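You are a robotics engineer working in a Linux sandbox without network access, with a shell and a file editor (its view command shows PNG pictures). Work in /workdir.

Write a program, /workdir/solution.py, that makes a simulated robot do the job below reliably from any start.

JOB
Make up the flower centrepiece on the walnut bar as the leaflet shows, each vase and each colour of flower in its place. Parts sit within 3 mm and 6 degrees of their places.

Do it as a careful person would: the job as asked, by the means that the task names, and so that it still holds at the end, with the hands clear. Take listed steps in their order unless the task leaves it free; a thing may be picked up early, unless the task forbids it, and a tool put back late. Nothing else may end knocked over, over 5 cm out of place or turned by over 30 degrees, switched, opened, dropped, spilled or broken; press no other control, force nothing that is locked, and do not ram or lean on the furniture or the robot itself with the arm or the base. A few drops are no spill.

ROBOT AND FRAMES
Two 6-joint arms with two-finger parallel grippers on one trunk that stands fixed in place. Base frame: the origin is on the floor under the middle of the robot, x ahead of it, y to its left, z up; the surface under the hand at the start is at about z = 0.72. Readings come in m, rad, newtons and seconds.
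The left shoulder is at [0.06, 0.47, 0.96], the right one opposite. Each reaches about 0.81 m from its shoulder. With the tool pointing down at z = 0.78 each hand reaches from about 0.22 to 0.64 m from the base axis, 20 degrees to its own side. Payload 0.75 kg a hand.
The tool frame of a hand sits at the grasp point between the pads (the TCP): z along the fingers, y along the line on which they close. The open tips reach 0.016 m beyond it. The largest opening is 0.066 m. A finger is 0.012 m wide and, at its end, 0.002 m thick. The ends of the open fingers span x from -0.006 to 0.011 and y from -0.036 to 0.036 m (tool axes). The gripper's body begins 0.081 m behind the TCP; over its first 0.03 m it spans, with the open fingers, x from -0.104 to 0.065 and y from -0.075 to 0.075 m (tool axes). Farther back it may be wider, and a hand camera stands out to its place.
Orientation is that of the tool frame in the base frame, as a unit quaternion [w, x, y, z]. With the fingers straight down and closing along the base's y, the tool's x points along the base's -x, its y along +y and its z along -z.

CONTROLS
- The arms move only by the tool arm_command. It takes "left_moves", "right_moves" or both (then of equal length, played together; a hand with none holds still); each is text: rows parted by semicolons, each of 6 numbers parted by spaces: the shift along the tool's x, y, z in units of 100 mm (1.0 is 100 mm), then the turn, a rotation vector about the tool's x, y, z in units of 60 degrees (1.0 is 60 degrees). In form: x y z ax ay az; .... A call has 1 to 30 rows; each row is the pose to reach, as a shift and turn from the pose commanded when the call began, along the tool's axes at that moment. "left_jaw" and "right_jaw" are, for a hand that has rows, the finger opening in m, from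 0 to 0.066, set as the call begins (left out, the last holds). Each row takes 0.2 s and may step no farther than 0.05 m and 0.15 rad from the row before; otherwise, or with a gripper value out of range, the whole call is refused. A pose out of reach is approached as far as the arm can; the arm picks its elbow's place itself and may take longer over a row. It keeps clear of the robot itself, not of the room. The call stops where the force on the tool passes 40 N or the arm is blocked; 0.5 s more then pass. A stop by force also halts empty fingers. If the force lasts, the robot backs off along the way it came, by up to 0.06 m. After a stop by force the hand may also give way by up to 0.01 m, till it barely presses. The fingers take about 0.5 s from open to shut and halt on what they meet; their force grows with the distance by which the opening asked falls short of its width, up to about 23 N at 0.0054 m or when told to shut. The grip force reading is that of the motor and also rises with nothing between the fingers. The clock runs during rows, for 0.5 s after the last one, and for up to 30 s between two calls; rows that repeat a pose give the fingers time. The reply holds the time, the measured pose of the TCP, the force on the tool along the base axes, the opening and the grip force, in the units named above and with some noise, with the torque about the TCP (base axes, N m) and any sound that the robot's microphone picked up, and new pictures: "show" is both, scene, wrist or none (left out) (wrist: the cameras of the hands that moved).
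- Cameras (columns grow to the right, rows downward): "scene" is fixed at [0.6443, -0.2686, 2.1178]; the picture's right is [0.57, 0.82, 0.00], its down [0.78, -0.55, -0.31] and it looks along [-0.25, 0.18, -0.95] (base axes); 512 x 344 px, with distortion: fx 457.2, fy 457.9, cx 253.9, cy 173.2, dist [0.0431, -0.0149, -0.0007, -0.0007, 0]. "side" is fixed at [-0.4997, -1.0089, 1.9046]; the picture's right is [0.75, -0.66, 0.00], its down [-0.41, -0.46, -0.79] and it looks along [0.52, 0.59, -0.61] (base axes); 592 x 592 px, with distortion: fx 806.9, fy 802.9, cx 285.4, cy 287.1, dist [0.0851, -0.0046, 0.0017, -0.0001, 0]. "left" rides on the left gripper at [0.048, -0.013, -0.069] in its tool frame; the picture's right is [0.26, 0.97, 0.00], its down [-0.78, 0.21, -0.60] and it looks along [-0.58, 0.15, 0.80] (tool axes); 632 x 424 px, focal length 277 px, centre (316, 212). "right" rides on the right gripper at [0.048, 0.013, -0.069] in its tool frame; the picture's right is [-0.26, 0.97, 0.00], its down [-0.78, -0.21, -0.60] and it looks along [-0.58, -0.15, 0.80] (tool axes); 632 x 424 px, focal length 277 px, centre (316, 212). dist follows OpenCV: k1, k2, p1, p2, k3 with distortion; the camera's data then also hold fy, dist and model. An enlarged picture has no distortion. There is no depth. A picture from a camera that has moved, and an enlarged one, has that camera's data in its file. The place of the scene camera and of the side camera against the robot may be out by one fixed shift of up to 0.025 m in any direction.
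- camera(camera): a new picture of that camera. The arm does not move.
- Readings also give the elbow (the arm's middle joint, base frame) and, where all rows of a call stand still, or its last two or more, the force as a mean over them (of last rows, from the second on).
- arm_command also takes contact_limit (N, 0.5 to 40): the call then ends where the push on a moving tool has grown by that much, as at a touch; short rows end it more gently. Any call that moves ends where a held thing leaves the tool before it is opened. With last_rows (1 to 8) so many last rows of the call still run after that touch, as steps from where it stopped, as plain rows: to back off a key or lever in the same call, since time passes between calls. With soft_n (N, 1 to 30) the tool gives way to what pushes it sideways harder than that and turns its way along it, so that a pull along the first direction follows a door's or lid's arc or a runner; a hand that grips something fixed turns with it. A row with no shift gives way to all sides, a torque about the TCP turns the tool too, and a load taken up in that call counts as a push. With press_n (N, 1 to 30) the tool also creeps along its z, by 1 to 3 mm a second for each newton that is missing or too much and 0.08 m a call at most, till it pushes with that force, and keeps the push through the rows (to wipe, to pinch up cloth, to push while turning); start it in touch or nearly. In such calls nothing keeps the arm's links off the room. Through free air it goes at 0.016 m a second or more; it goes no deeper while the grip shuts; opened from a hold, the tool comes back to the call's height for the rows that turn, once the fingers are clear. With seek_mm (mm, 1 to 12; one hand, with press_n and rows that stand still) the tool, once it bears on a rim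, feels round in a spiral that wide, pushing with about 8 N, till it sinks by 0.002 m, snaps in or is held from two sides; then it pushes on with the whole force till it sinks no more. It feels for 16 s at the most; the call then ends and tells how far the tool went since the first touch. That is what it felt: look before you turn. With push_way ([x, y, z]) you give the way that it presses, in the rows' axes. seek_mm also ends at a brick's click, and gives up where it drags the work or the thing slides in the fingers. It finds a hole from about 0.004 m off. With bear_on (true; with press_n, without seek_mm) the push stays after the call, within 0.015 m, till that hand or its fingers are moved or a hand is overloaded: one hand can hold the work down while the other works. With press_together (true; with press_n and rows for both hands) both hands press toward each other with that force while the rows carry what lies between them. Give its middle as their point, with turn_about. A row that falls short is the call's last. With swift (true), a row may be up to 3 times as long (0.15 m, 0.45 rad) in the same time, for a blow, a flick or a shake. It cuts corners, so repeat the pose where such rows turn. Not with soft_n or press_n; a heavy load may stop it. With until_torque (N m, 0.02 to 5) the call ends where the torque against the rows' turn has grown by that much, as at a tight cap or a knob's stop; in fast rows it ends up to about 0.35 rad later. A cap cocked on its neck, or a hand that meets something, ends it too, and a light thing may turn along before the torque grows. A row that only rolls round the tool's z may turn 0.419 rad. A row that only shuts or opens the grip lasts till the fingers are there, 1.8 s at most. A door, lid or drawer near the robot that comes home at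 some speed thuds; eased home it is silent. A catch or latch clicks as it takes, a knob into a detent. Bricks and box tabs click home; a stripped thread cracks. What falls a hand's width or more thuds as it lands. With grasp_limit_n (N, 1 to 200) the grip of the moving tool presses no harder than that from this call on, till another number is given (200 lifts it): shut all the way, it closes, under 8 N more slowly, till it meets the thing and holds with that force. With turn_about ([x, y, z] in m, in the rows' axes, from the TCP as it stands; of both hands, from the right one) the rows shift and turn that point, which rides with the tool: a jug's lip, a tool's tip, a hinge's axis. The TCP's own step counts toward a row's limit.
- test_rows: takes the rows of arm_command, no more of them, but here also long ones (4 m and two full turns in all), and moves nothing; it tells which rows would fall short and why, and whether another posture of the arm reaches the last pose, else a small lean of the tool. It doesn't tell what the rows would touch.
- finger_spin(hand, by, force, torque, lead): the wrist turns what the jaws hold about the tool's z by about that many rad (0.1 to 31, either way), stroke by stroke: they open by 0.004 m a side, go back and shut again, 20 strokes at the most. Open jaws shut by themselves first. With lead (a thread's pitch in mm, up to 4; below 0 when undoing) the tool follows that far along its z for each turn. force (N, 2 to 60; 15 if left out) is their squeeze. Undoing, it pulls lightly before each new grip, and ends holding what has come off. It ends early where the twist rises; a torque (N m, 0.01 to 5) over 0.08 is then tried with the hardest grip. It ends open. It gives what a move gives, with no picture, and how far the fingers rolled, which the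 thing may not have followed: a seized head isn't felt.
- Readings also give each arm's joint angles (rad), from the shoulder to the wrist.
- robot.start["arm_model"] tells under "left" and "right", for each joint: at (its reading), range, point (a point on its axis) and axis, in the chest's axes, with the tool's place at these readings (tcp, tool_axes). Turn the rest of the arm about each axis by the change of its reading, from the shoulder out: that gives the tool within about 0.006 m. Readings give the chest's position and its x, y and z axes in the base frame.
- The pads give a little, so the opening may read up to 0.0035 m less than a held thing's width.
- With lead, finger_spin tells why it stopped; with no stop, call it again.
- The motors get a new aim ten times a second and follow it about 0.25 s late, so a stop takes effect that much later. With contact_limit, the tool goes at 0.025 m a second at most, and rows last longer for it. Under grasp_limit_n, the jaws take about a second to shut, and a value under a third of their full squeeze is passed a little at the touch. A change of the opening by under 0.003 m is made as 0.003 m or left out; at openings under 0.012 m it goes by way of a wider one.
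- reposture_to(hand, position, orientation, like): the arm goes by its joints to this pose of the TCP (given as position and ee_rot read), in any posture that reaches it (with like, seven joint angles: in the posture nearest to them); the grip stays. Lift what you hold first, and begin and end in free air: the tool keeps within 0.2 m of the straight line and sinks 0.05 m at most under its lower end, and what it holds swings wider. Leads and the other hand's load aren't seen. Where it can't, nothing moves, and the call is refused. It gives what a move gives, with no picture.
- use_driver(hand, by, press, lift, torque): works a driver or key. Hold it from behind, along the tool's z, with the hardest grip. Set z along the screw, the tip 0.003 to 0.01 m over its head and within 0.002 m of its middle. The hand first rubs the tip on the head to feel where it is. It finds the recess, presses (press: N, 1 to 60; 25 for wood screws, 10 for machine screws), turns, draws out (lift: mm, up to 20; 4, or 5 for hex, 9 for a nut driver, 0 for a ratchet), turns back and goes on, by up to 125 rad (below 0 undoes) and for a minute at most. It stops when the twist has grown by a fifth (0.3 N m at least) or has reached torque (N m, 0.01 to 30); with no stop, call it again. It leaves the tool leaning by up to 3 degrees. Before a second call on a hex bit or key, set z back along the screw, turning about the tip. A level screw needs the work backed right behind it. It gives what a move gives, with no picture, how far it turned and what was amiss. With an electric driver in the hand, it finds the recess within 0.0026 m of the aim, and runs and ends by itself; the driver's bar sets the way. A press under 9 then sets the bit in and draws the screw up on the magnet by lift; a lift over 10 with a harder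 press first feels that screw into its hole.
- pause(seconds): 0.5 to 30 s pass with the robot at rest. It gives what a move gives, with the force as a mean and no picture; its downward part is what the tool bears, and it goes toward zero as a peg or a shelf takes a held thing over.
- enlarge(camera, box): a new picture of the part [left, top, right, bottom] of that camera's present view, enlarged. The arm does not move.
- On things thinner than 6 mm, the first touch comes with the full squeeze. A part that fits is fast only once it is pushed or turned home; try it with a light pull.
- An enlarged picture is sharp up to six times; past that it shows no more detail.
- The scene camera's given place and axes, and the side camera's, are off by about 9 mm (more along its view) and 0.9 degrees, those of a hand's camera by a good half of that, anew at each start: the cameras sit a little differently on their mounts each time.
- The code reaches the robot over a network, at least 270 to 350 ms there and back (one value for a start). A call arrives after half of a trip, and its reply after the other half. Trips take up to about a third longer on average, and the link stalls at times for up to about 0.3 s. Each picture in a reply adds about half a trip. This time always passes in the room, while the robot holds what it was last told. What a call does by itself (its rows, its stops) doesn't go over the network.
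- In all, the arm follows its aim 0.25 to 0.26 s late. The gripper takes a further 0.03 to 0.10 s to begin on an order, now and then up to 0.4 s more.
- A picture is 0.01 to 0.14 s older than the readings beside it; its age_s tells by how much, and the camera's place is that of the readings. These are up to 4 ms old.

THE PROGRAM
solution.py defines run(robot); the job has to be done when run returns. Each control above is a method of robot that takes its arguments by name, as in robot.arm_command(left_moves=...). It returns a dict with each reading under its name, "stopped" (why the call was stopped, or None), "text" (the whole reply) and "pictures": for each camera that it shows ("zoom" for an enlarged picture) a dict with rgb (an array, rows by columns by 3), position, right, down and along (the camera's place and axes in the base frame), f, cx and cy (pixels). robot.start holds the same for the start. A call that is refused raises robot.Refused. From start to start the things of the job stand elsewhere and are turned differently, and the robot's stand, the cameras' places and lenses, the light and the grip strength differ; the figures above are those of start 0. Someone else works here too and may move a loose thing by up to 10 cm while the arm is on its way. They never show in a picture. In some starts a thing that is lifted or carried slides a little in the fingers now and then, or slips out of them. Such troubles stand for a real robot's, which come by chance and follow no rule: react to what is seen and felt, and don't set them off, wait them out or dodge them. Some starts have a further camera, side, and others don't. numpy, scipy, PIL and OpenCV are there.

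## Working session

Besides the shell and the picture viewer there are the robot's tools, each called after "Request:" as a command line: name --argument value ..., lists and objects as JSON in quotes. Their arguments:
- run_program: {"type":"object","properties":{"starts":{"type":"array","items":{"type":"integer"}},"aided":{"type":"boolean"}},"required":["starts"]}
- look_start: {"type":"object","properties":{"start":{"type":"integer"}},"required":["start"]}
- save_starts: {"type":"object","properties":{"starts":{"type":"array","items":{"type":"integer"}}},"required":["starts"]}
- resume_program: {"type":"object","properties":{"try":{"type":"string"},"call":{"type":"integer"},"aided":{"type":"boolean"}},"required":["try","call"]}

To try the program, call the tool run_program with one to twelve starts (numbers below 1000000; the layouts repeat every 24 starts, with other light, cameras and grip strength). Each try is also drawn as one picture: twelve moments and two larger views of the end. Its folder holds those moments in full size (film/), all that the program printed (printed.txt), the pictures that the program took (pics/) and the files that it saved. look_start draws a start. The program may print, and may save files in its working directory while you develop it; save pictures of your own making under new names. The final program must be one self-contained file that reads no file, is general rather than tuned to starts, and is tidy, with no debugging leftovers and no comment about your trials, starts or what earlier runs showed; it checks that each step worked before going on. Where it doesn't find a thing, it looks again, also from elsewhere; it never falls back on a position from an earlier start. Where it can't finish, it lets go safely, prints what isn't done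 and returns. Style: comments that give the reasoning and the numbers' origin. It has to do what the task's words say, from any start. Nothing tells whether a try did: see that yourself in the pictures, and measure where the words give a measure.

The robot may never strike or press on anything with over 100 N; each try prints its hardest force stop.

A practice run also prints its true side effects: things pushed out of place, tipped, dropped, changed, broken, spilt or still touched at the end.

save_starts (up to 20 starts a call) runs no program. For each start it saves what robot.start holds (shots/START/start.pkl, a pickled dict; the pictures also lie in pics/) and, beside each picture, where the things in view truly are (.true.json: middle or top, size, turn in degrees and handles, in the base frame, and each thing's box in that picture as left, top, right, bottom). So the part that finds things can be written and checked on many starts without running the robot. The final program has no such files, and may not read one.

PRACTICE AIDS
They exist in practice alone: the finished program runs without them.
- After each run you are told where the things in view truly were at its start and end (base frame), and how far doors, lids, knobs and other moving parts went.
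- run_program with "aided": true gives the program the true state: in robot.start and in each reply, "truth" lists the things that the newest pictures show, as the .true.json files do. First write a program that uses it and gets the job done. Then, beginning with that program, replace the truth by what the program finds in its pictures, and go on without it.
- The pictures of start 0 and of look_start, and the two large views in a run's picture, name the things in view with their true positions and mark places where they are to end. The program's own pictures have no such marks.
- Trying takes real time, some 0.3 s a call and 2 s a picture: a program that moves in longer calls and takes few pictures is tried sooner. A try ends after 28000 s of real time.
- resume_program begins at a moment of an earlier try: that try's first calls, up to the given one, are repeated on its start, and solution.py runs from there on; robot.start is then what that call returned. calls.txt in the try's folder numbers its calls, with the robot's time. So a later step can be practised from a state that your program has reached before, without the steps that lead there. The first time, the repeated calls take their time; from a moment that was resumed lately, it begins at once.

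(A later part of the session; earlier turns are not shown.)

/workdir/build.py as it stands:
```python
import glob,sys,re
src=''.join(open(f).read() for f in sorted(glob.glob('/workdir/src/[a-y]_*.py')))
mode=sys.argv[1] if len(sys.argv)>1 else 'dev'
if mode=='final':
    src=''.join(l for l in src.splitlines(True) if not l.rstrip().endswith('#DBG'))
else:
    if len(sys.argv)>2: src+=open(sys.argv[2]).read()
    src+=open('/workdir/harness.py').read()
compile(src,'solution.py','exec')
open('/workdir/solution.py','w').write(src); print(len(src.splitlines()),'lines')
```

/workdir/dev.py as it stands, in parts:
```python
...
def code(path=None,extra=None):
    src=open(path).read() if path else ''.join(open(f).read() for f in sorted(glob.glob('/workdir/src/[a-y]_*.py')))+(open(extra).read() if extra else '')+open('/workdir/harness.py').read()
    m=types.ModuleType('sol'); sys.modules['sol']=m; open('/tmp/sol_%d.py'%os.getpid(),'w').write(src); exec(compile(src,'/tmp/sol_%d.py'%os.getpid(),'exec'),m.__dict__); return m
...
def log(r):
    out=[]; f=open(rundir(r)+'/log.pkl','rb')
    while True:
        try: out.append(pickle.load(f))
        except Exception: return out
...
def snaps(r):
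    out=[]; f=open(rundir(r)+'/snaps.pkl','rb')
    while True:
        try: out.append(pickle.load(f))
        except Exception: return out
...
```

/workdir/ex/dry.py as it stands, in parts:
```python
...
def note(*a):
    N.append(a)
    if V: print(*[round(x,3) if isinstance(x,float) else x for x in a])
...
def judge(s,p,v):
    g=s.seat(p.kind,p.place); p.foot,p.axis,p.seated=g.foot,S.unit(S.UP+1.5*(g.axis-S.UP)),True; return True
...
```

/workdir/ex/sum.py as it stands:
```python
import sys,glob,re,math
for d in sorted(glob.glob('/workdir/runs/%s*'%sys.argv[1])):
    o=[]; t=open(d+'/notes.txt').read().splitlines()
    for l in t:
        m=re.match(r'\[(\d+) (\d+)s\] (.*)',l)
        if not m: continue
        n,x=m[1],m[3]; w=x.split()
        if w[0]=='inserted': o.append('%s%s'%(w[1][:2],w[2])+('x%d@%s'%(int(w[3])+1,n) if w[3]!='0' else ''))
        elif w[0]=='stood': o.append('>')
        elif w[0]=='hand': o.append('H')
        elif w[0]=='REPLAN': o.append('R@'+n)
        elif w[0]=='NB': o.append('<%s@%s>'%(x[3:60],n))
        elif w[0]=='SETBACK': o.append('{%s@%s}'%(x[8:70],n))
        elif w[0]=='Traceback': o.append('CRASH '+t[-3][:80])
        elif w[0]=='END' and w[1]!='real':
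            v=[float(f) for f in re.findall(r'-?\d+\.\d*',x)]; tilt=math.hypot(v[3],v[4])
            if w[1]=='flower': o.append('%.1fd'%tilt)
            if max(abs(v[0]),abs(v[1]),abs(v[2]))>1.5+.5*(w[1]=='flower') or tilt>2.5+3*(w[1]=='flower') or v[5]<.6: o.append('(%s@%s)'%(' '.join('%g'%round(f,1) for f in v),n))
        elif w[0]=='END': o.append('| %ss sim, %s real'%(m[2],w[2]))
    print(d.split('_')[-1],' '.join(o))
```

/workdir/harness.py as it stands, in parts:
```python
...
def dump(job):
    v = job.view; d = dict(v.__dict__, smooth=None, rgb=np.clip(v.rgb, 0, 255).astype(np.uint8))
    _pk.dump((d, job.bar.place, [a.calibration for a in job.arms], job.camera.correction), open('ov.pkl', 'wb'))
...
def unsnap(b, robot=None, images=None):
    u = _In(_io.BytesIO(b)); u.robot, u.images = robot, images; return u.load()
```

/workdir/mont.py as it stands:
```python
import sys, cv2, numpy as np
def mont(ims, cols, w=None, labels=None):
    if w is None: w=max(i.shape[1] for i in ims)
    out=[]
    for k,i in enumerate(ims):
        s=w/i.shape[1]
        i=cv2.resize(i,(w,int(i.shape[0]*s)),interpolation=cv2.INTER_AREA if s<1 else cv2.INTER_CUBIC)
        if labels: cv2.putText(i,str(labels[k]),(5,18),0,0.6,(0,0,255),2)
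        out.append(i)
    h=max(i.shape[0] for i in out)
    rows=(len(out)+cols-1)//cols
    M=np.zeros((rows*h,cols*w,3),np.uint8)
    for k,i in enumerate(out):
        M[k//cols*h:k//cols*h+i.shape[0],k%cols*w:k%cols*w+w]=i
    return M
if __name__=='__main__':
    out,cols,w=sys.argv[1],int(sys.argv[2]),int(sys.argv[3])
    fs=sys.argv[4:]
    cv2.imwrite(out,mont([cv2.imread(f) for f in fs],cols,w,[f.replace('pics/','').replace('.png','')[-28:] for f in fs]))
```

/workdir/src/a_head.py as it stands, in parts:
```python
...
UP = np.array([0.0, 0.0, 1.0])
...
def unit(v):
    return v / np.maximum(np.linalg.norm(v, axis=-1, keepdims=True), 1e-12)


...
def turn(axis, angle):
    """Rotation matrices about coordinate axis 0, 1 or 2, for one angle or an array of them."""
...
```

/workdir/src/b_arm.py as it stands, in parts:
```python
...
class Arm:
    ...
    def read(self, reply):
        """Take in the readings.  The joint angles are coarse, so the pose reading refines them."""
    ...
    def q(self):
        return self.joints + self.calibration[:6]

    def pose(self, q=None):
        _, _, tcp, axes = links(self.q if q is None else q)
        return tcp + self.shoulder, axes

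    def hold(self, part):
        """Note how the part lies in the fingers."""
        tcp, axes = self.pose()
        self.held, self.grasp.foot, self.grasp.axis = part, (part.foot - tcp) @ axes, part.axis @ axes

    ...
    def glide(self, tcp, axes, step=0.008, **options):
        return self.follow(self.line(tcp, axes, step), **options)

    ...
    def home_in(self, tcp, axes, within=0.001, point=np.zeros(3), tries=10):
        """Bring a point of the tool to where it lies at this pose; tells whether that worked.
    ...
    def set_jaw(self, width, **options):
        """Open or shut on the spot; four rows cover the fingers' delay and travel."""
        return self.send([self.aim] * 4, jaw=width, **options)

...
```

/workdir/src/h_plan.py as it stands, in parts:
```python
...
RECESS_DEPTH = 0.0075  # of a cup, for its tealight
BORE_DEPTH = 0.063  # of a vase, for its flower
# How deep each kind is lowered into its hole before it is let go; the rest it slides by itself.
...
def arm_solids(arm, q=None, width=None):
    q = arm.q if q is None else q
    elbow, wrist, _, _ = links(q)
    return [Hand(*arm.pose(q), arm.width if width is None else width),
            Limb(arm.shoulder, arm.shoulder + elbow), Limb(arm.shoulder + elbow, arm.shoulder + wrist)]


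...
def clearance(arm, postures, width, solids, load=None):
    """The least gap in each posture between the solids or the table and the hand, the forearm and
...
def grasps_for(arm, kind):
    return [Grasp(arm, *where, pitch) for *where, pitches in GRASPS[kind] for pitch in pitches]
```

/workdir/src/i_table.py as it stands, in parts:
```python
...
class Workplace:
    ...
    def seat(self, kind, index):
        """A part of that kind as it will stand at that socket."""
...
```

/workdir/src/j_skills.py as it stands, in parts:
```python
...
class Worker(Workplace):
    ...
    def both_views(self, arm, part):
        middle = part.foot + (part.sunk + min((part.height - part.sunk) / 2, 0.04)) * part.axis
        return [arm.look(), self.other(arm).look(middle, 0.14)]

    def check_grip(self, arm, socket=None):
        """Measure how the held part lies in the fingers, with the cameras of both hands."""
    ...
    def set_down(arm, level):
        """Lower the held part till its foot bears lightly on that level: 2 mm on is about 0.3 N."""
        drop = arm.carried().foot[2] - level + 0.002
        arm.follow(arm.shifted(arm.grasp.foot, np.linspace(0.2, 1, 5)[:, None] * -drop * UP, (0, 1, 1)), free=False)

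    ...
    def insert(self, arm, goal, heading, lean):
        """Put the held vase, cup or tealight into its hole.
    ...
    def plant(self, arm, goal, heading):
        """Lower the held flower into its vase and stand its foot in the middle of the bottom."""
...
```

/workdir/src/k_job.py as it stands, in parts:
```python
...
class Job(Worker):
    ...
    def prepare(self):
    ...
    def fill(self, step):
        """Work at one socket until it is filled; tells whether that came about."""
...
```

```bash
cd /workdir && python3 ex/sum.py 022 | cut -c1-900; grep -h RES runs/022*/notes.txt | sed 's/  */ /g; s/'"'"'//g'; for s in 20 5; do grep -B6 -A2 STOP runs/022_start$s/notes.txt | cut -c1-200; done
```

```text
start12 ta1 {the left hand finds no place to look from@107} {the left hand finds no place to look from@108} {the left hand finds no place to look from@109} {the left hand finds no place to look from@110} {the left hand finds no place to look from@111} {the left arm stopped: stopped in row 6 (left hand): the arm wa@113} {the left hand finds no place to look from@114} {the left hand finds no place to look from@115} {the left arm stopped: stopped in row 15 (left hand): the force@117} {the left arm stopped: stopped in row 9 (left hand): the arm wa@118} {the stem missed the vase@140} {the stem missed the vase@162} {the stem missed the vase@183} {the stem missed the vase@204} {the stem missed the vase@225} {the stem missed the vase@246} {the stem missed the vase@267} {the stem missed the vase@288} {the stem missed the vase@309} {the stem missed the vase@330} {the stem missed the vase@351} {the
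start20 ta1 {the left arm stopped: stopped in row 7 (left hand): the arm wa@108} {the left arm stopped: stopped in row 12 (left hand): the force@109} {the left arm stopped: stopped in row 8 (left hand): the arm wa@110} {no clear way for the right arm@110} {no clear way for the right arm@110} {no clear way for the right arm@110} {no clear way for the right arm@110} {no clear way for the right arm@110} {no clear way for the right arm@110} {no clear way for the right arm@110} {no clear way for the right arm@110} {no clear way for the right arm@110} {no clear way for the right arm@110} {no clear way for the right arm@110} {no clear way for the right arm@110} {no clear way for the right arm@110} {no clear way for the right arm@110} {no clear way for the right arm@110} {no clear way for the right arm@110} {no clear way for the right arm@110} {no clear way for the right arm@110} {no clear way f
start3 ta1 fl1 8.5d (-2.7 3.1 0.7 6.4 -5.6 0.9@131) 8.5d (-3.2 2.8 0.6 7.5 -3.9 0.9@135) fl1 3.7d 3.8d fl1 3.1d 3.1d fl1 3.0d 3.1d fl1 8.4d (-1.3 -4.5 1 0.9 8.4 1@310) 8.4d (-1.1 -4.5 0.9 1.3 8.3 1@314) fl1 8.5d (4.3 0.8 1 -7.5 -3.9 0.8@348) 8.5d (4.2 0.7 0.8 -7.5 -3.9 0.9@352) fl1 3.4d 3.2d fl1 9.0d (3.7 2.1 1.2 -7.7 -4.6 0.8@429) 9.0d (3.8 2.2 0.9 -7.7 -4.6 0.9@433) | 838s sim, 484 real
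start5 ta1 {the left hand finds no place to look from@101} {the left arm stopped: stopped in row 7 (left hand): the arm wa@102} {the left arm stopped: stopped in row 12 (left hand): the force@103} {the left arm stopped: stopped in row 10 (left hand): the arm w@104} {the left arm stopped: stopped in row 7 (left hand): the arm wa@105} {the flower cannot be made out in the fingers@112} R@119 {the flower cannot be made out in the fingers@126} R@133 {no way to bring a flower to socket 1@133} {no way to bring a flower to socket 1@133} {no way to bring a flower to socket 1@133} {no way to bring a flower to socket 1@133} {no way to bring a flower to socket 1@133} {no way to bring a flower to socket 1@133} {no way to bring a flower to socket 1@133} {no way to bring a flower to socket 1@133} {no way to bring a flower to socket 1@133} {no way to bring a flower to socket 1@133} {no way to bring a fl
[135 304s] RES {soft: 0, open: 0.048, press: 0.005} 0.0250 (right, 0.126, 50) [-0.5 -0.9 0. ] [-1.1 3.5 0.7] [0.1 1.2] | [-2.7 3.6 0.7] [ 6.4 -5.6] | [-3.2 3.3 0.6] [ 7.5 -3.9]
[183 402s] RES {soft: 1, open: 0.048, press: 0.005} 0.0250 (left, 0.126, 35) [-0.7 0.7 -0. ] [1.7 1.1 0.4] [0.4 2.4] | [1.6 0.4 0.8] [-0. 3.7] | [1.5 0.2 0.8] [0. 3.8]
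[226 476s] RES {soft: 1, open: 0.048, press: 0.002} 0.0450 (left, 0.126, 35) [-0.7 0.7 -0. ] [1.5 0.7 0.7] [0.1 3.1] | [1.1 1. 1. ] [0.5 3.1] | [1.3 0.9 0.8] [0.4 3.1]
[266 545s] RES {soft: 0, open: 0.048, press: 0.002} 0.0450 (left, 0.126, 35) [-0.7 0.7 -0. ] [0. 1.3 0.6] [0.7 2.5] | [0.2 1.3 0.7] [0.8 2.9] | [0.1 1.2 0.9] [0.8 3. ]
[314 625s] RES {soft: 0, open: 0.048, press: 0.002} 0.0450 (left, 0.126, 35) [-0.7 0.7 -0. ] [-1.1 -0.5 0.7] [0.2 4.1] | [-1.3 -4. 1. ] [0.9 8.4] | [-1.1 -4. 0.9] [1.3 8.3]
[352 695s] RES {soft: 1, open: 0.06, press: 0.005} 0.0450 (left, 0.126, 35) [-0.7 0.7 -0. ] [2.2 1.8 0.9] [-0.5 2.5] | [4.3 1.3 1. ] [-7.5 -3.9] | [4.2 1.2 0.8] [-7.5 -3.9]
[391 763s] RES {soft: 0, open: 0.048, press: 0.002} 0.0450 (left, 0.126, 35) [-0.7 0.7 -0. ] [1.2 0.8 0.8] [0. 3.2] | [1.3 0.6 0.9] [0.1 3.4] | [1.5 0.8 0.9] [-0.1 3.2]
[433 838s] RES {soft: 1, open: 0.048, press: 0.005} 0.0450 (left, 0.126, 35) [-0.7 0.7 -0. ] [0.6 1.7 0.7] [0.6 2.5] | [3.7 2.6 1.2] [-7.7 -4.6] | [3.8 2.7 0.9] [-7.7 -4.6]
[100 232s] locate [-6.5  0.2 -0.3] 0.8860
[103 238s] shut [ 0.2 -1.2  1.7] 0.0391
[104 241s] === plan flower red 1 held 1.0617 direct 0.9756 relay 0
[104 241s] way right 1.1700 0.0020
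[107 257s] way left 1.1700 -0.0015
[107 257s] watch left 0.7816 0.2100 [-185.6058   28.    ]
[108 259s] STOP left stopped in row 7 (left hand): the arm was blocked (hand on the other arm); the commanded pose is now the measured one
[108 259s] SETBACK the left arm stopped: stopped in row 7 (left hand): the arm was blocked (hand on the other arm); the commanded pose is now the measured one
[108 259s] === plan flower red 1 held 1.0617 direct 0.7317 relay 0
[108 259s] way right 1.1700 -0.0090
[108 259s] way left 1.1700 0.0020
[109 263s] STOP left stopped in row 12 (left hand): the force on the tool passed its limit at 40 N (the readings are from after the stop) (hand on the other arm); the commanded pose is now the measure
[109 263s] SETBACK the left arm stopped: stopped in row 12 (left hand): the force on the tool passed its limit at 40 N (the readings are from after the stop) (hand on the other arm); the commanded pos
[109 263s] === plan flower red 1 held 1.0617 direct 0.5488 relay 0
[109 263s] way right 1.1700 -0.0360
[109 263s] way left 1.1700 -0.0212
[110 266s] STOP left stopped in row 8 (left hand): the arm was blocked (hand on the other arm); the commanded pose is now the measured one
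[110 266s] SETBACK the left arm stopped: stopped in row 8 (left hand): the arm was blocked (hand on the other arm); the commanded pose is now the measured one
[110 266s] === plan flower red 1 held 1.0617 direct 0.4116 relay 0
[101 243s] way left 1.1700 -0.0132
[101 243s] way left 1.1700 -0.0119
[101 243s] SETBACK the left hand finds no place to look from
[101 243s] === plan flower red 1 held 1.0333 direct 0.6901 relay 0
[101 243s] way right 1.1700 -0.0201
[101 243s] way left 1.1700 -0.0090
[102 246s] STOP left stopped in row 7 (left hand): the arm was blocked (hand on the other arm); the commanded pose is now the measured one
[102 246s] SETBACK the left arm stopped: stopped in row 7 (left hand): the arm was blocked (hand on the other arm); the commanded pose is now the measured one
[102 246s] === plan flower red 1 held 1.0333 direct 0.5176 relay 0
[102 246s] way right 1.1700 -0.0200
[102 246s] way left 1.1700 -0.0102
[103 249s] STOP left stopped in row 12 (left hand): the force on the tool passed its limit at 40 N (the readings are from after the stop) (hand on the other arm); the commanded pose is now the measure
[103 249s] SETBACK the left arm stopped: stopped in row 12 (left hand): the force on the tool passed its limit at 40 N (the readings are from after the stop) (hand on the other arm); the commanded pos
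[103 249s] === plan flower red 1 held 1.0333 direct 0.3882 relay 0
[103 249s] way right 1.1700 -0.0328
[103 249s] way left 1.1700 -0.0065
[104 252s] STOP left stopped in row 10 (left hand): the arm was blocked (hand on the other arm); the commanded pose is now the measured one
[104 252s] SETBACK the left arm stopped: stopped in row 10 (left hand): the arm was blocked (hand on the other arm); the commanded pose is now the measured one
[104 252s] === plan flower red 1 held 1.0333 direct 0.2912 relay 0
[104 252s] way right 1.1700 -0.0279
[104 252s] way left 1.1700 0.0020
[105 255s] STOP left stopped in row 7 (left hand): the arm was blocked; the commanded pose is now the measured one
[105 255s] SETBACK the left arm stopped: stopped in row 7 (left hand): the arm was blocked; the commanded pose is now the measured one
[105 255s] === plan flower red 1 held 1.0333 direct 0.2184 relay 0
```

```bash
cd /workdir && cat > ex/t10.py <<'E'


def run(robot):
    job = Job(robot)
    job.prepare()
    dump(job)
    job.fill(("tall", None, 1))
    stem = job.bar.place[0] < 0.485
    rng = np.random.default_rng(int(robot.start["left_position"][0] * 1e4))
    options = Job.options
    def opts(s, part, grasps, leaving, *w):
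        return options(s, part, [g for g in grasps if not (leaving and part.place is not None) or g.by_stem == stem], leaving, *w)
    Job.options = opts
    def state(part):
        off = (part.foot - job.seat("flower", 1).foot + 0.0005 * job.bar.axes[:, 1]) @ job.bar.axes
        return "%s %s" % ((1000 * off).round(1), np.degrees(part.axis @ job.bar.axes)[:2].round(1))
    def put_in(arm, goal, leaving):
        part, heading = arm.held, leaving.heading
        job.plant(arm, goal, heading)
        fresh = [g for g in grasps_for(arm, "flower") if g.name == arm.grasp.name][0]
        for k in range(16):
            soft = int(rng.integers(4))
            job.check_grip(arm, 1)
            out = [state(part)]
            if soft in (1, 3):
                arm.set_jaw(0, grasp_limit_n=1)
                out.append("%.1f" % (1000 * arm.width))
            if soft >= 2:
                arm.set_jaw(fresh.thickness + 0.002)
                out.append("%.1f" % (1000 * arm.width))
            arm.held = None
            arm.set_jaw(fresh.opening + 0.004)
            part.place, part.sunk = goal.place, goal.sunk
            job.judge(part, job.both_views(arm, goal))
            out.append(state(part))
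            note("RES", soft, fresh.name[1:], (arm.pose()[1][:, 1] @ job.bar.axes).round(1), " | ".join(out))
            tcp, axes = fresh.pose(part.foot, heading, part.axis)
            arm.glide(tcp, axes, 0.004, grasp_limit_n=200)
            arm.home_in(tcp, axes, 0.0015, tries=4)
            arm.set_jaw(0)
            arm.grasp = copy.copy(fresh)
            arm.hold(part)
            arm.grasp.foot[1] -= (arm.grasp.foot + fresh.height * arm.grasp.axis)[1]
            part.place = None
            goal = job.seat("flower", 1)
            arm.glide(*arm.grasp.pose(goal.foot + 0.008 * UP, heading, goal.axis), 0.003, free=False)
            job.check_grip(arm, 1)
            arm.home_in(*arm.grasp.pose(goal.foot + 0.004 * UP, heading, goal.axis), [0.0006, 0.0006, 0.002], arm.grasp.foot, 8)
            job.set_down(arm, goal.foot[2])
        raise SystemExit
    Job.put_in = staticmethod(put_in)
    try:
        job.fill(("flower", "red", 1))
    except SystemExit:
        pass
E
python3 build.py dev ex/t10.py; python3 - <<'E'
import sys; sys.path.insert(0,'/workdir')
import dev,numpy as np
S=dev.code()
for run,ns in (('022_start20',(107,108,109,110)),('022_start5',(101,102,103,104,105)),('022_start12',(112,113,116,117))):
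    L=dev.log(run); sn=[s for s in dev.snaps(run) if s[1]=='advance'][-1]
    J=S.unsnap(sn[2])[0]
    for n in ns:
        for a in J.arms: a.read(L[n][2])
        l,r=J.arms
        def parts(a,b):
            out=[]
            for k,s in enumerate(S.arm_solids(b)): out.append(round(1000*S.clearance(a,a.q[None],a.width,[s])[0]))
            return out
        print(run,n,L[n][0],parts(l,r),parts(r,l),l.pose()[0].round(2),l.q.round(1),r.pose()[0].round(2),r.q.round(1),str(L[n][2].get('stopped'))[18:90])
E
```

```text
2003 lines
022_start20 107 arm_command [-15, 132, 110] [-1, 261, -10] [0.46 0.1  0.87] [-0.8  0.6  1.3  0.   1.  -0. ] [0.47 0.08 1.05] [ 0.8  0.7  0.9  0.6  0.7 -0.7] 
022_start20 108 arm_command [-20, 156, 105] [-9, 262, -15] [0.44 0.12 0.89] [-0.8  0.6  1.2  0.   1.3 -0. ] [0.48 0.08 1.08] [ 0.8  0.6  0.9  0.6  0.7 -0.7] left hand): the arm was blocked (hand on the other arm); the commanded p
022_start20 109 arm_command [-26, 267, 108] [-14, 268, -19] [0.42 0.13 1.  ] [-0.8  0.7  0.8  0.   1.9 -0. ] [0.48 0.07 1.18] [ 0.8  0.6  0.8  0.6  0.6 -0.7] (left hand): the force on the tool passed its limit at 40 N (the reading
022_start20 110 arm_command [-28, 315, 110] [-14, 263, -19] [0.4  0.14 1.05] [-0.8  0.7  0.6  0.   2.2 -0. ] [0.47 0.07 1.22] [ 0.8  0.5  0.8  0.6  0.6 -0.7] left hand): the arm was blocked (hand on the other arm); the commanded p
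022_start5 101 arm_command [-5, 130, 105] [-3, 289, 24] [0.47 0.07 0.86] [-0.8  0.6  1.5  0.3  0.7 -0.5] [0.51 0.08 1.03] [ 0.8  0.7  0.8  0.4  0.7 -0.5] 
022_start5 102 arm_command [-5, 153, 105] [1, 295, 17] [0.47 0.08 0.89] [-0.8  0.6  1.4  0.2  0.9 -0.4] [0.52 0.07 1.06] [ 0.8  0.7  0.8  0.4  0.7 -0.5] left hand): the arm was blocked (hand on the other arm); the commanded p
022_start5 103 arm_command [-4, 248, 97] [1, 302, 6] [0.45 0.09 0.98] [-0.8  0.5  1.   0.1  1.4 -0.3] [0.52 0.06 1.15] [ 0.8  0.6  0.7  0.5  0.6 -0.5] (left hand): the force on the tool passed its limit at 40 N (the reading
022_start5 104 arm_command [-8, 336, 103] [-4, 289, 9] [0.42 0.11 1.07] [-0.8  0.6  0.6  0.1  1.9 -0.2] [0.51 0.06 1.22] [ 0.8  0.6  0.7  0.5  0.6 -0.5] (left hand): the arm was blocked (hand on the other arm); the commanded 
022_start5 105 arm_command [-10, 343, 107] [-6, 288, 16] [0.4  0.12 1.09] [-0.8  0.6  0.5  0.1  2.1 -0.2] [0.5  0.06 1.23] [ 0.8  0.6  0.7  0.5  0.6 -0.5] left hand): the arm was blocked; the commanded pose is now the measured 
022_start12 112 arm_command [-15, 137, 80] [-12, 239, 54] [0.5  0.07 0.87] [-0.9  0.6  1.5  1.   0.5 -1.4] [0.55 0.05 0.97] [ 0.8  0.9  0.7 -0.   0.7 -0. ] 
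022_start12 113 arm_command [-12, 155, 84] [-11, 255, 51] [0.51 0.08 0.89] [-0.9  0.6  1.4  0.7  0.7 -1.1] [0.56 0.04 0.99] [ 0.8  0.8  0.7  0.   0.7 -0. ] left hand): the arm was blocked (hand on the other arm); the commanded p
022_start12 116 arm_command [-12, 151, 83] [-9, 255, 51] [0.5  0.08 0.89] [-0.9  0.6  1.4  0.7  0.7 -1.1] [0.57 0.04 0.99] [ 0.8  0.9  0.7  0.   0.7 -0. ] 
022_start12 117 arm_command [-10, 299, 54] [-12, 320, 61] [0.49 0.09 1.04] [-0.9  0.5  1.   0.5  1.2 -0.7] [0.56 0.04 1.07] [0.8 0.8 0.7 0.  0.7 0. ] (left hand): the force on the tool passed its limit at 40 N (the reading
```

Request:
run_program --starts '[3,20,12,5]'

```text
start 3: the program ran to its end; ended at 738 s after 449 calls; force stops 0; side effects: centre red3 is still touched; picture: runs/023_start3/film.png
truly, at the start (base frame, m): walnut bar middle [0.492, -0.057, 0.735], turned -87.0 degrees; short bud vase middle [0.498, 0.377, 0.757], turned -110.0 degrees; chrysanthemum middle [0.384, -0.323, 0.795], turned -91.0 degrees; tall bud vase middle [0.616, 0.325, 0.772], turned -107.0 degrees; chrysanthemum middle [0.44, -0.382, 0.795], turned -91.0 degrees; short bud vase middle [0.417, 0.343, 0.757], turned -100.0 degrees; chrysanthemum middle [0.327, -0.323, 0.795], turned -91.0 degrees; tall bud vase middle [0.467, 0.263, 0.772], turned -74.0 degrees; chrysanthemum middle [0.326, -0.381, 0.795], turned -91.0 degrees; short bud vase middle [0.547, 0.313, 0.757], turned -89.0 degrees; chrysanthemum middle [0.497, -0.383, 0.795], turned -91.0 degrees; tall bud vase middle [0.525, 0.219, 0.772], turned -83.0 degrees; chrysanthemum middle [0.498, -0.325, 0.795], turned -91.0 degrees; short bud vase middle [0.398, 0.236, 0.757], turned -83.0 degrees; chrysanthemum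 middle [0.383, -0.381, 0.795], turned -91.0 degrees; candle cup middle [0.383, 0.07, 0.737], turned -83.0 degrees
truly, at the end (base frame, m): walnut bar middle [0.493, -0.057, 0.735], turned -87.0 degrees; short bud vase middle [0.498, 0.377, 0.757], turned -110.0 degrees; chrysanthemum middle [0.384, -0.324, 0.795], turned -91.0 degrees; tall bud vase middle [0.616, 0.325, 0.772], turned -107.0 degrees; chrysanthemum middle [0.44, -0.382, 0.795], turned -91.0 degrees; short bud vase middle [0.417, 0.343, 0.757], turned -100.0 degrees; chrysanthemum middle [0.327, -0.323, 0.795], turned -91.0 degrees; tall bud vase middle [0.516, 0.049, 0.784], turned -45.0 degrees; chrysanthemum middle [0.326, -0.381, 0.795], turned -91.0 degrees; short bud vase middle [0.547, 0.313, 0.757], turned -89.0 degrees; chrysanthemum middle [0.497, -0.383, 0.795], turned -91.0 degrees; tall bud vase middle [0.525, 0.219, 0.772], turned -83.0 degrees; chrysanthemum middle [0.519, 0.049, 0.841], turned 34.0 degrees; short bud vase middle [0.398, 0.236, 0.757], turned -83.0 degrees; chrysanthemum middle [0.383, -0.382, 0.795], turned -91.0 degrees; candle cup middle [0.383, 0.07, 0.737], turned -83.0 degrees

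start 20: the program ran to its end; ended at 715 s after 430 calls; force stops 0; side effects: centre red3 is still touched; picture: runs/023_start20/film.png
truly, at the start (base frame, m): walnut bar middle [0.438, -0.023, 0.735], turned -93.0 degrees; short bud vase middle [0.371, 0.274, 0.757], turned -67.0 degrees; chrysanthemum middle [0.352, -0.319, 0.795], turned -94.0 degrees; tall bud vase middle [0.597, 0.356, 0.772], turned -63.0 degrees; chrysanthemum middle [0.405, -0.381, 0.795], turned -94.0 degrees; short bud vase middle [0.469, 0.408, 0.757], turned -73.0 degrees; chrysanthemum middle [0.295, -0.316, 0.795], turned -94.0 degrees; tall bud vase middle [0.568, 0.307, 0.772], turned -78.0 degrees; chrysanthemum middle [0.292, -0.374, 0.795], turned -94.0 degrees; short bud vase middle [0.512, 0.287, 0.757], turned -97.0 degrees; chrysanthemum middle [0.462, -0.385, 0.795], turned -94.0 degrees; tall bud vase middle [0.539, 0.205, 0.772], turned -110.0 degrees; chrysanthemum middle [0.466, -0.327, 0.795], turned -94.0 degrees; short bud vase middle [0.464, 0.216, 0.757], turned -115.0 degrees; chrysanthemum middle [0.349, -0.377, 0.795], turned -94.0 degrees; candle cup middle [0.316, -0.001, 0.737], turned -98.0 degrees
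truly, at the end (base frame, m): walnut bar middle [0.438, -0.023, 0.735], turned -93.0 degrees; short bud vase middle [0.371, 0.274, 0.757], turned -67.0 degrees; chrysanthemum middle [0.352, -0.32, 0.795], turned -94.0 degrees; tall bud vase middle [0.597, 0.356, 0.772], turned -63.0 degrees; chrysanthemum middle [0.405, -0.381, 0.795], turned -94.0 degrees; short bud vase middle [0.469, 0.408, 0.757], turned -73.0 degrees; chrysanthemum middle [0.295, -0.316, 0.795], turned -94.0 degrees; tall bud vase middle [0.47, 0.079, 0.785], turned -150.0 degrees; chrysanthemum middle [0.291, -0.374, 0.795], turned -94.0 degrees; short bud vase middle [0.512, 0.287, 0.757], turned -97.0 degrees; chrysanthemum middle [0.462, -0.385, 0.795], turned -94.0 degrees; tall bud vase middle [0.539, 0.205, 0.772], turned -110.0 degrees; chrysanthemum middle [0.474, 0.081, 0.845], turned 12.0 degrees; short bud vase middle [0.464, 0.216, 0.757], turned -115.0 degrees; chrysanthemum middle [0.348, -0.378, 0.795], turned -94.0 degrees; candle cup middle [0.316, -0.001, 0.737], turned -98.0 degrees

start 12: the program ran to its end; ended at 1166 s after 670 calls; force stops 0; side effects: centre red1 is still touched; picture: runs/023_start12/film.png
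truly, at the start (base frame, m): walnut bar middle [0.502, -0.041, 0.735], turned -98.0 degrees; short bud vase middle [0.448, 0.365, 0.757], turned -94.0 degrees; chrysanthemum middle [0.32, -0.316, 0.795], turned -82.0 degrees; tall bud vase middle [0.402, 0.277, 0.772], turned -72.0 degrees; chrysanthemum middle [0.385, -0.366, 0.795], turned -82.0 degrees; short bud vase middle [0.336, 0.366, 0.757], turned -90.0 degrees; chrysanthemum middle [0.264, -0.324, 0.795], turned -82.0 degrees; tall bud vase middle [0.459, 0.267, 0.772], turned -73.0 degrees; chrysanthemum middle [0.272, -0.382, 0.795], turned -82.0 degrees; short bud vase middle [0.57, 0.239, 0.757], turned -108.0 degrees; chrysanthemum middle [0.441, -0.357, 0.795], turned -82.0 degrees; tall bud vase middle [0.513, 0.221, 0.772], turned -85.0 degrees; chrysanthemum middle [0.433, -0.3, 0.795], turned -82.0 degrees; short bud vase middle [0.414, 0.204, 0.757], turned -109.0 degrees; chrysanthemum middle [0.328, -0.374, 0.795], turned -82.0 degrees; candle cup middle [0.285, 0.032, 0.737], turned -119.0 degrees
truly, at the end (base frame, m): walnut bar middle [0.502, -0.041, 0.735], turned -98.0 degrees; short bud vase middle [0.448, 0.365, 0.757], turned -94.0 degrees; chrysanthemum middle [0.32, -0.316, 0.795], turned -82.0 degrees; tall bud vase middle [0.402, 0.277, 0.772], turned -72.0 degrees; chrysanthemum middle [0.549, 0.052, 0.925], turned -49.0 degrees; short bud vase middle [0.336, 0.366, 0.757], turned -90.0 degrees; chrysanthemum middle [0.264, -0.324, 0.795], turned -82.0 degrees; tall bud vase middle [0.543, 0.059, 0.785], turned 1.0 degrees; chrysanthemum middle [0.272, -0.382, 0.795], turned -82.0 degrees; short bud vase middle [0.57, 0.239, 0.757], turned -108.0 degrees; chrysanthemum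 middle [0.441, -0.358, 0.795], turned -82.0 degrees; tall bud vase middle [0.513, 0.221, 0.772], turned -85.0 degrees; chrysanthemum middle [0.536, 0.06, 0.841], turned -79.0 degrees; short bud vase middle [0.414, 0.204, 0.757], turned -109.0 degrees; chrysanthemum middle [0.328, -0.374, 0.795], turned -82.0 degrees; candle cup middle [0.285, 0.032, 0.737], turned -119.0 degrees

start 5: the program ran to its end; ended at 700 s after 429 calls; force stops 0; side effects: centre red1 is still touched; picture: runs/023_start5/film.png
truly, at the start (base frame, m): walnut bar middle [0.469, -0.026, 0.735], turned -103.0 degrees; short bud vase middle [0.469, 0.321, 0.757], turned -84.0 degrees; chrysanthemum middle [0.38, -0.306, 0.795], turned -91.0 degrees; tall bud vase middle [0.519, 0.387, 0.772], turned -104.0 degrees; chrysanthemum middle [0.436, -0.365, 0.795], turned -91.0 degrees; short bud vase middle [0.326, 0.376, 0.757], turned -119.0 degrees; chrysanthemum middle [0.323, -0.304, 0.795], turned -91.0 degrees; tall bud vase middle [0.405, 0.281, 0.772], turned -82.0 degrees; chrysanthemum middle [0.322, -0.362, 0.795], turned -91.0 degrees; short bud vase middle [0.578, 0.3, 0.757], turned -115.0 degrees; chrysanthemum middle [0.493, -0.366, 0.795], turned -91.0 degrees; tall bud vase middle [0.573, 0.244, 0.772], turned -94.0 degrees; chrysanthemum middle [0.494, -0.308, 0.795], turned -91.0 degrees; short bud vase middle [0.525, 0.205, 0.757], turned -50.0 degrees; chrysanthemum middle [0.379, -0.364, 0.795], turned -91.0 degrees; candle cup middle [0.322, 0.029, 0.737], turned -66.0 degrees
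truly, at the end (base frame, m): walnut bar middle [0.469, -0.026, 0.735], turned -103.0 degrees; short bud vase middle [0.469, 0.321, 0.757], turned -84.0 degrees; chrysanthemum middle [0.38, -0.306, 0.795], turned -91.0 degrees; tall bud vase middle [0.519, 0.387, 0.772], turned -104.0 degrees; chrysanthemum middle [0.526, 0.071, 0.841], turned -172.0 degrees; short bud vase middle [0.326, 0.376, 0.757], turned -119.0 degrees; chrysanthemum middle [0.323, -0.304, 0.795], turned -91.0 degrees; tall bud vase middle [0.521, 0.07, 0.785], turned -130.0 degrees; chrysanthemum middle [0.322, -0.362, 0.795], turned -91.0 degrees; short bud vase middle [0.578, 0.3, 0.757], turned -115.0 degrees; chrysanthemum middle [0.493, -0.366, 0.795], turned -91.0 degrees; tall bud vase middle [0.573, 0.244, 0.772], turned -94.0 degrees; chrysanthemum middle [0.494, -0.308, 0.795], turned -91.0 degrees; short bud vase middle [0.525, 0.205, 0.757], turned -50.0 degrees; chrysanthemum middle [0.379, -0.364, 0.795], turned -91.0 degrees; candle cup middle [0.322, 0.029, 0.737], turned -66.0 degrees
```

```bash
cd /workdir && for s in 3 20 12 5; do echo == $s; grep -h RES runs/023_start$s/notes.txt | sed 's/  */ /g; s/\[ /[/g; s/^\[\([0-9]*\) [0-9]*s\] RES/\1/' | awk 'NR==1{print} NR>1{sub(/\(.*\) \[[^]]*\]/,""); print}'; done; python3 ex/sum.py 023_start12 | cut -c1-600
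```

```text
== 3
136 1 (0.126, 50) [-0.5 -0.8 0. ] [-0.4 -0.4 0.3] [-0.6 3.3] | 40.0 | [-0.3 -3.4 0.8] [-1.2 7.9]
158 0  [-1.6 2.9 0.5] [0.1 1.6] | [-2.3 3.7 1.1] [6.1 -5.8]
180 2  [0.3 1.7 0.8] [-0.4 2.7] | 42.0 | [0.2 1.9 0.1] [-0.6 2.8]
197 0  [0.2 1.4 -0.1] [-0.3 2.9] | [-1.3 -0.3 0.2] [2.9 4.7]
220 2  [-1.9 2.1 1.2] [0.7 2.4] | 42.3 | [-1.5 0.6 0.1] [0.6 3.7]
243 1  [1.7 0.9 0.2] [-0.4 3.8] | 40.0 | [-3.4 -1.5 0.8] [7. 4.9]
263 3  [0.1 1.5 0.7] [-0.5 2.7] | 40.0 | 40.5 | [0.6 -3.4 0.6] [-2.1 7.8]
280 1  [2.2 1.2 0.7] [-0.3 3. ] | 40.0 | [0.7 0.9 0.1] [-0.4 3.5]
303 1  [-0.2 0.9 -0.7] [-0.4 3.5] | 40.3 | [-0.1 0.9 0.2] [-2.8 2.4]
320 1  [-0.7 1. -0.4] [-0.4 3.5] | 40.0 | [-4.1 1.1 0.1] [7.1 -4.7]
342 0  [-1.6 2.3 -0.5] [-0.1 2. ] | [-0. 1. 0.1] [-1.6 3.3]
361 3  [-1.5 1.8 0.2] [0.3 2.5] | 39.5 | 42.5 | [2.5 -2.4 0.7] [-4.1 7.3]
377 0  [-2.5 1.4 0.6] [0.7 2.9] | [-4. -0.3 0.7] [7.3 3.7]
400 1  [2.3 1.9 0.2] [-0.7 2.6] | 39.3 | [2.4 0.4 0.4] [-5.5 2.5]
421 0  [-2. 2.1 -0.4] [0.4 2.4] | [-4.2 -2.7 0.8] [7.6 3. ]
439 3  [1.3 1.4 0.5] [-0.6 3.5] | 40.0 | 41.0 | [1. -2.9 0.7] [-2.5 7.9]
== 20
134 3 (0.088, 74) [-0.8 -0.6 0. ] [-1.3 -0.1 -2. ] [0.2 3.4] | 3.4 | 7.6 | [-3.4 -2.5 0.6] [4.6 6.7]
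152 2  [-2.1 0.5 0.5] [0.1 3.3] | 5.3 | [-2.1 -0.6 0.1] [0.2 4.3]
173 3  [-0.9 0.3 -2.4] [0.1 3.4] | 3.4 | 6.8 | [-0.3 -1.6 0.6] [-1.9 6.6]
189 0  [-1. 0.6 -1.8] [0.2 3.3] | [-0. -1.8 0.6] [-2.1 6.7]
206 0  [-0.4 1.1 0.7] [-0.4 2.8] | [0.6 2. -0. ] [-3.3 1.9]
230 3  [-0.5 0.3 -1.3] [-0.1 3. ] | 3.4 | 6.1 | [-0.4 -2.8 0.2] [-0.7 5.6]
249 0  [-2.4 1.8 0.4] [0.5 2. ] | [-0.5 -3.3 0.7] [-1. 7.7]
269 1  [0.1 0.7 -1.1] [-0.2 3.5] | 3.4 | [4.1 0.6 0.3] [-8.2 0.8]
286 0  [-0.1 0.4 -1.5] [-0.9 3.5] | [3.9 0.5 0. ] [-8. 1.2]
309 2  [-1.6 1. -3.1] [-0.1 2.7] | 5.7 | [-1.2 2.1 0.3] [3.9 1.5]
324 0  [-0. -0.2 -2.3] [-0.2 3. ] | [0.8 0.9 0.2] [-1.5 3.4]
341 3  [-0.5 1.2 -0.2] [0.5 3.4] | 3.4 | 5.3 | [0.2 -3.7 0.6] [-1.1 7.1]
364 1  [-1.4 1. -1.2] [0.6 3. ] | 3.4 | [-2.1 -0.1 0.4] [-0.1 5.9]
381 3  [-0.7 1. -1. ] [-0.1 2.9] | 3.4 | 7.2 | [1.4 -2.1 0.6] [-2.2 6.8]
399 3  [-0.9 0.7 -1.6] [0.1 3.2] | 3.4 | 6.1 | [1.8 -4. 0.7] [-3.4 7.8]
419 0  [-0.5 0.9 -2.4] [-0.5 2.9] | [0. 2.2 0.1] [-1.6 2.3]
== 12
180 1 (0.126, 50) [-0.6 -0.8 0.1] [-1.8 -0.2 -2.3] [-0. 3.9] | 40.3 | [-1.6 -3.5 0.7] [1.6 8.2]
199 2  [-1.4 1.3 0.2] [0.2 3.1] | 42.3 | [-4. 1.1 0.8] [8.3 -0.6]
217 2  [-1.9 1.3 1.7] [0.6 2.8] | 42.3 | [-1.9 -0.3 0.3] [2.4 4.7]
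240 1  [1.2 0.5 0.4] [-0.5 3.8] | 40.3 | [0.3 -4.3 0.4] [-1.9 8.4]
262 0  [-0.5 -2. 0.3] [0.3 4.6] | [-0.6 -4.3 0.8] [0.3 8.8]
285 1  [-1.8 0.3 -0. ] [1. 3.9] | 40.1 | [-3.8 -2.1 0.8] [6. 5.9]
308 1  [-0.7 2.4 0.8] [0.6 2.1] | 40.3 | [0.2 1.6 0.5] [-0.5 2.9]
332 0  [-1.8 1.7 0.8] [0. 2.7] | [-0.2 -6.5 0.9] [-0.4 8.6]
356 1  [-0.5 0.5 -2.5] [0.1 3.8] | 40.3 | [1.2 -5.2 1.2] [-5.1 7.3]
410 1  [-0.8 -0. 0.4] [0.9 4.2] | 40.4 | [-1.3 -2.7 0.5] [1.7 6.5]
434 1  [-0.8 0.8 0.4] [0.9 3.5] | 40.1 | [1.8 4. 0.3] [-2.9 -7.9]
452 0  [2. 1. 0.4] [-0.2 2.9] | [4.2 0.8 0.4] [-8.2 -0.7]
475 2  [0. 1.5 0.7] [-0. 2.8] | 42.3 | [-0.3 0.6 0.4] [0.1 3.7]
499 1  [0.5 2.6 0.2] [-0.6 2. ] | 40.1 | [0.3 0.9 0.7] [-2.4 -7.9]
520 1  [0.9 3.7 0.6] [0.4 2.3] | 40.4 | [-2.1 -6.8 0.3] [4.5 8. ]
538 0  [-0.7 0.8 0.4] [0.1 3.5] | [-0.7 0.8 0.4] [0.1 3.5]
== 5
139 3 (0.088, 74) [-0.7 -0.7 0.1] [-0.9 -0.4 -1.7] [0.6 3.1] | 7.2 | 7.2 | [-2.4 1.1 0.2] [1.2 3.6]
158 2  [-2.2 0.3 0.3] [0.5 3.6] | 6.3 | [1.9 -3.7 0.5] [-2.7 7.6]
175 3  [-1.8 0.8 -1.9] [-0.1 2.8] | 7.0 | 7.0 | [-2.5 0.2 -1.7] [0.5 4.5]
191 1  [-1.7 0.5 -0.9] [0.1 3.1] | 7.0 | [-3. -2.3 0.6] [0.9 6.9]
215 3  [1.1 0.2 -0.1] [-1. 3.1] | 1.8 | 6.3 | [2.4 -3.6 0.5] [-4.9 6.7]
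230 0  [-0.3 1.3 -2.6] [-1.2 2.4] | [-0.9 1.1 -1.3] [-0.8 2.7]
246 0  [0.7 0.4 -2.4] [-0.6 3.6] | [-0.5 0.3 0.2] [0.9 4.6]
266 3  [-0.7 0.1 -2. ] [0.2 3.8] | 7.2 | 7.2 | [-2.8 -0.5 0.2] [1.1 4.2]
285 2  [1. 1.7 -2.9] [-0.9 2.3] | 5.9 | [1.1 0.7 0.5] [-3.3 2.8]
307 1  [0.6 0.3 -2.7] [-1. 3.6] | 7.2 | [0.9 -1.2 0.4] [-2.7 4.8]
324 1  [2.4 -1.9 0.5] [-1.4 3.9] | 3.5 | [1.6 -3.6 0.5] [-2.9 7.6]
341 1  [-2.1 0.7 -1.3] [0.3 3.2] | 7.0 | [-1.3 -3.9 0.8] [1.2 8.3]
362 3  [0. 1.6 0.6] [-0.3 2.5] | 6.9 | 6.9 | [-4.1 5.5 -0.2] [1.8 0.4]
379 1  [0.1 0.7 -2.4] [-0.3 3. ] | 7.0 | [-0.4 1.4 0.4] [0. 2.9]
401 1  [-0.1 1.4 -2.3] [-0.2 2.8] | 7.0 | [-3.7 3.8 0.1] [2.2 1.9]
421 3  [-0.6 0.9 -2.7] [-0.6 2.6] | 7.0 | 7.0 | [-1.7 1.7 0.4] [0.2 2.6]
start12 R@92 ta1 fl1 8.4d (-1.6 -4 0.7 1.6 8.2 0.9@180) 8.3d (-4 0.6 0.8 8.3 -0.6 0.8@199) 5.3d 8.6d (0.3 -4.8 0.4 -1.9 8.4 0.9@240) 8.8d (-0.6 -4.8 0.8 0.3 8.8 0.9@262) 8.4d (-3.8 -2.6 0.8 6 5.9 0.8@285) 2.9d 8.6d (-0.2 -7 0.9 -0.4 8.6 0.9@332) 8.9d (1.2 -5.7 1.2 -5.1 7.3 0.9@356) {the right arm cannot follow the line@356} fl1 6.7d (-1.3 -3.2 0.5 1.7 6.5 0.9@410) 8.4d (1.8 3.5 0.3 -2.9 -7.9 0.7@434) 8.2d (4.2 0.3 0.4 -8.2 -0.7 0.8@452) 3.7d 8.3d (0.3 0.4 0.7 -2.4 -7.9 0.7@499) 9.2d (-2.1 -7.3 0.3 4.5 8 0.9@520) 7.4d (-6.8 -0 0.2 0.2 -7.4 0.5@538) {the flower is no longer in the fingers@544} H
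```

```bash
cd /workdir && sed -i 's/^BORE_DEPTH = 0.063 /BORE_DEPTH = 0.0625 /' src/h_plan.py && cat > ex/t10.py <<'E'


def run(robot):
    job = Job(robot)
    job.prepare()
    dump(job)
    job.fill(("tall", None, 1))
    stem = job.bar.place[0] < 0.475
    rng = np.random.default_rng(int(robot.start["left_position"][0] * 1e4))
    options = Job.options
    def opts(s, part, grasps, leaving, *w):
        return options(s, part, [g for g in grasps if not (leaving and part.place is not None) or g.by_stem == stem], leaving, *w)
    Job.options = opts
    def centre():
        return job.seat("flower", 1).foot - 0.0005 * job.bar.axes[:, 1]
    def put_in(arm, goal, leaving):
        part, heading = arm.held, leaving.heading
        Job.set_down = staticmethod(lambda *a: None)
        job.plant(arm, goal, heading)
        fresh = [g for g in grasps_for(arm, "flower") if g.name == arm.grasp.name][0]
        for k in range(18):
            cage, side, a, hover = int(rng.integers(2)), int(rng.integers(4)), rng.choice([0.0015, 0.0025]), rng.choice([0.0008, 0.002])
            F = turn(2, heading + side * np.pi / 2)
            def state():
                return "%s %s" % ((1000 * (part.foot - centre()) @ F).round(1), np.degrees(part.axis @ F)[:2].round(1))
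            axis = unit(UP + (0.0036 - a) / 0.063 * F[:, 0])
            arm.glide(*arm.grasp.pose(centre() + a * F[:, 0] + 0.006 * UP, heading, axis), 0.003, free=False)
            job.check_grip(arm, 1)
            arm.home_in(*arm.grasp.pose(centre() + a * F[:, 0] + hover * UP, heading, axis), [0.0006, 0.0006, 0.0007], arm.grasp.foot, 20)
            job.check_grip(arm, 1)
            out = [state()]
            if cage:
                arm.set_jaw(fresh.thickness + 0.002)
            arm.held = None
            arm.set_jaw(fresh.opening + 0.004)
            part.place, part.sunk = goal.place, goal.sunk
            job.judge(part, job.both_views(arm, goal))
            out.append(state())
            note("RES", cage, side, " ".join(out))
            tcp, axes = fresh.pose(part.foot, heading, part.axis)
            arm.glide(tcp, axes, 0.004)
            arm.home_in(tcp, axes, 0.0015, tries=4)
            arm.set_jaw(0)
            arm.grasp = copy.copy(fresh)
            arm.hold(part)
            arm.grasp.foot[1] -= (arm.grasp.foot + fresh.height * arm.grasp.axis)[1]
            part.place = None
            arm.glide(*arm.grasp.pose(centre() + 0.008 * UP, heading), 0.003, free=False)
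            job.check_grip(arm, 1)
        raise SystemExit
    Job.put_in = staticmethod(put_in)
    try:
        job.fill(("flower", "red", 1))
    except SystemExit:
        pass
E
python3 build.py dev ex/t10.py; cat > ex/res.py <<'E'
import sys,glob,re,math
for d in sorted(glob.glob('/workdir/runs/%s*'%sys.argv[1])):
    t=open(d+'/notes.txt').read().splitlines(); print('==',d[-8:],[l[-50:] for l in t if ' take flower' in l][-1:])
    for l in t:
        if 'RES' in l:
            v=[float(f) for f in re.findall(r'-?\d+\.\d*',l)]; w=l.split('RES')[1].split()
            rim=math.hypot(v[0]+1.1*v[3],v[1]+1.1*v[4])
            print(*w[:2],'f %g,%g z%g t %g,%g rim%.1f > f %g,%g t %.1f@%d'%(*v[:5],rim,v[5],v[6],math.hypot(v[8],v[9]),math.degrees(math.atan2(v[9],v[8]))))
E
```

```text
2003 lines
```

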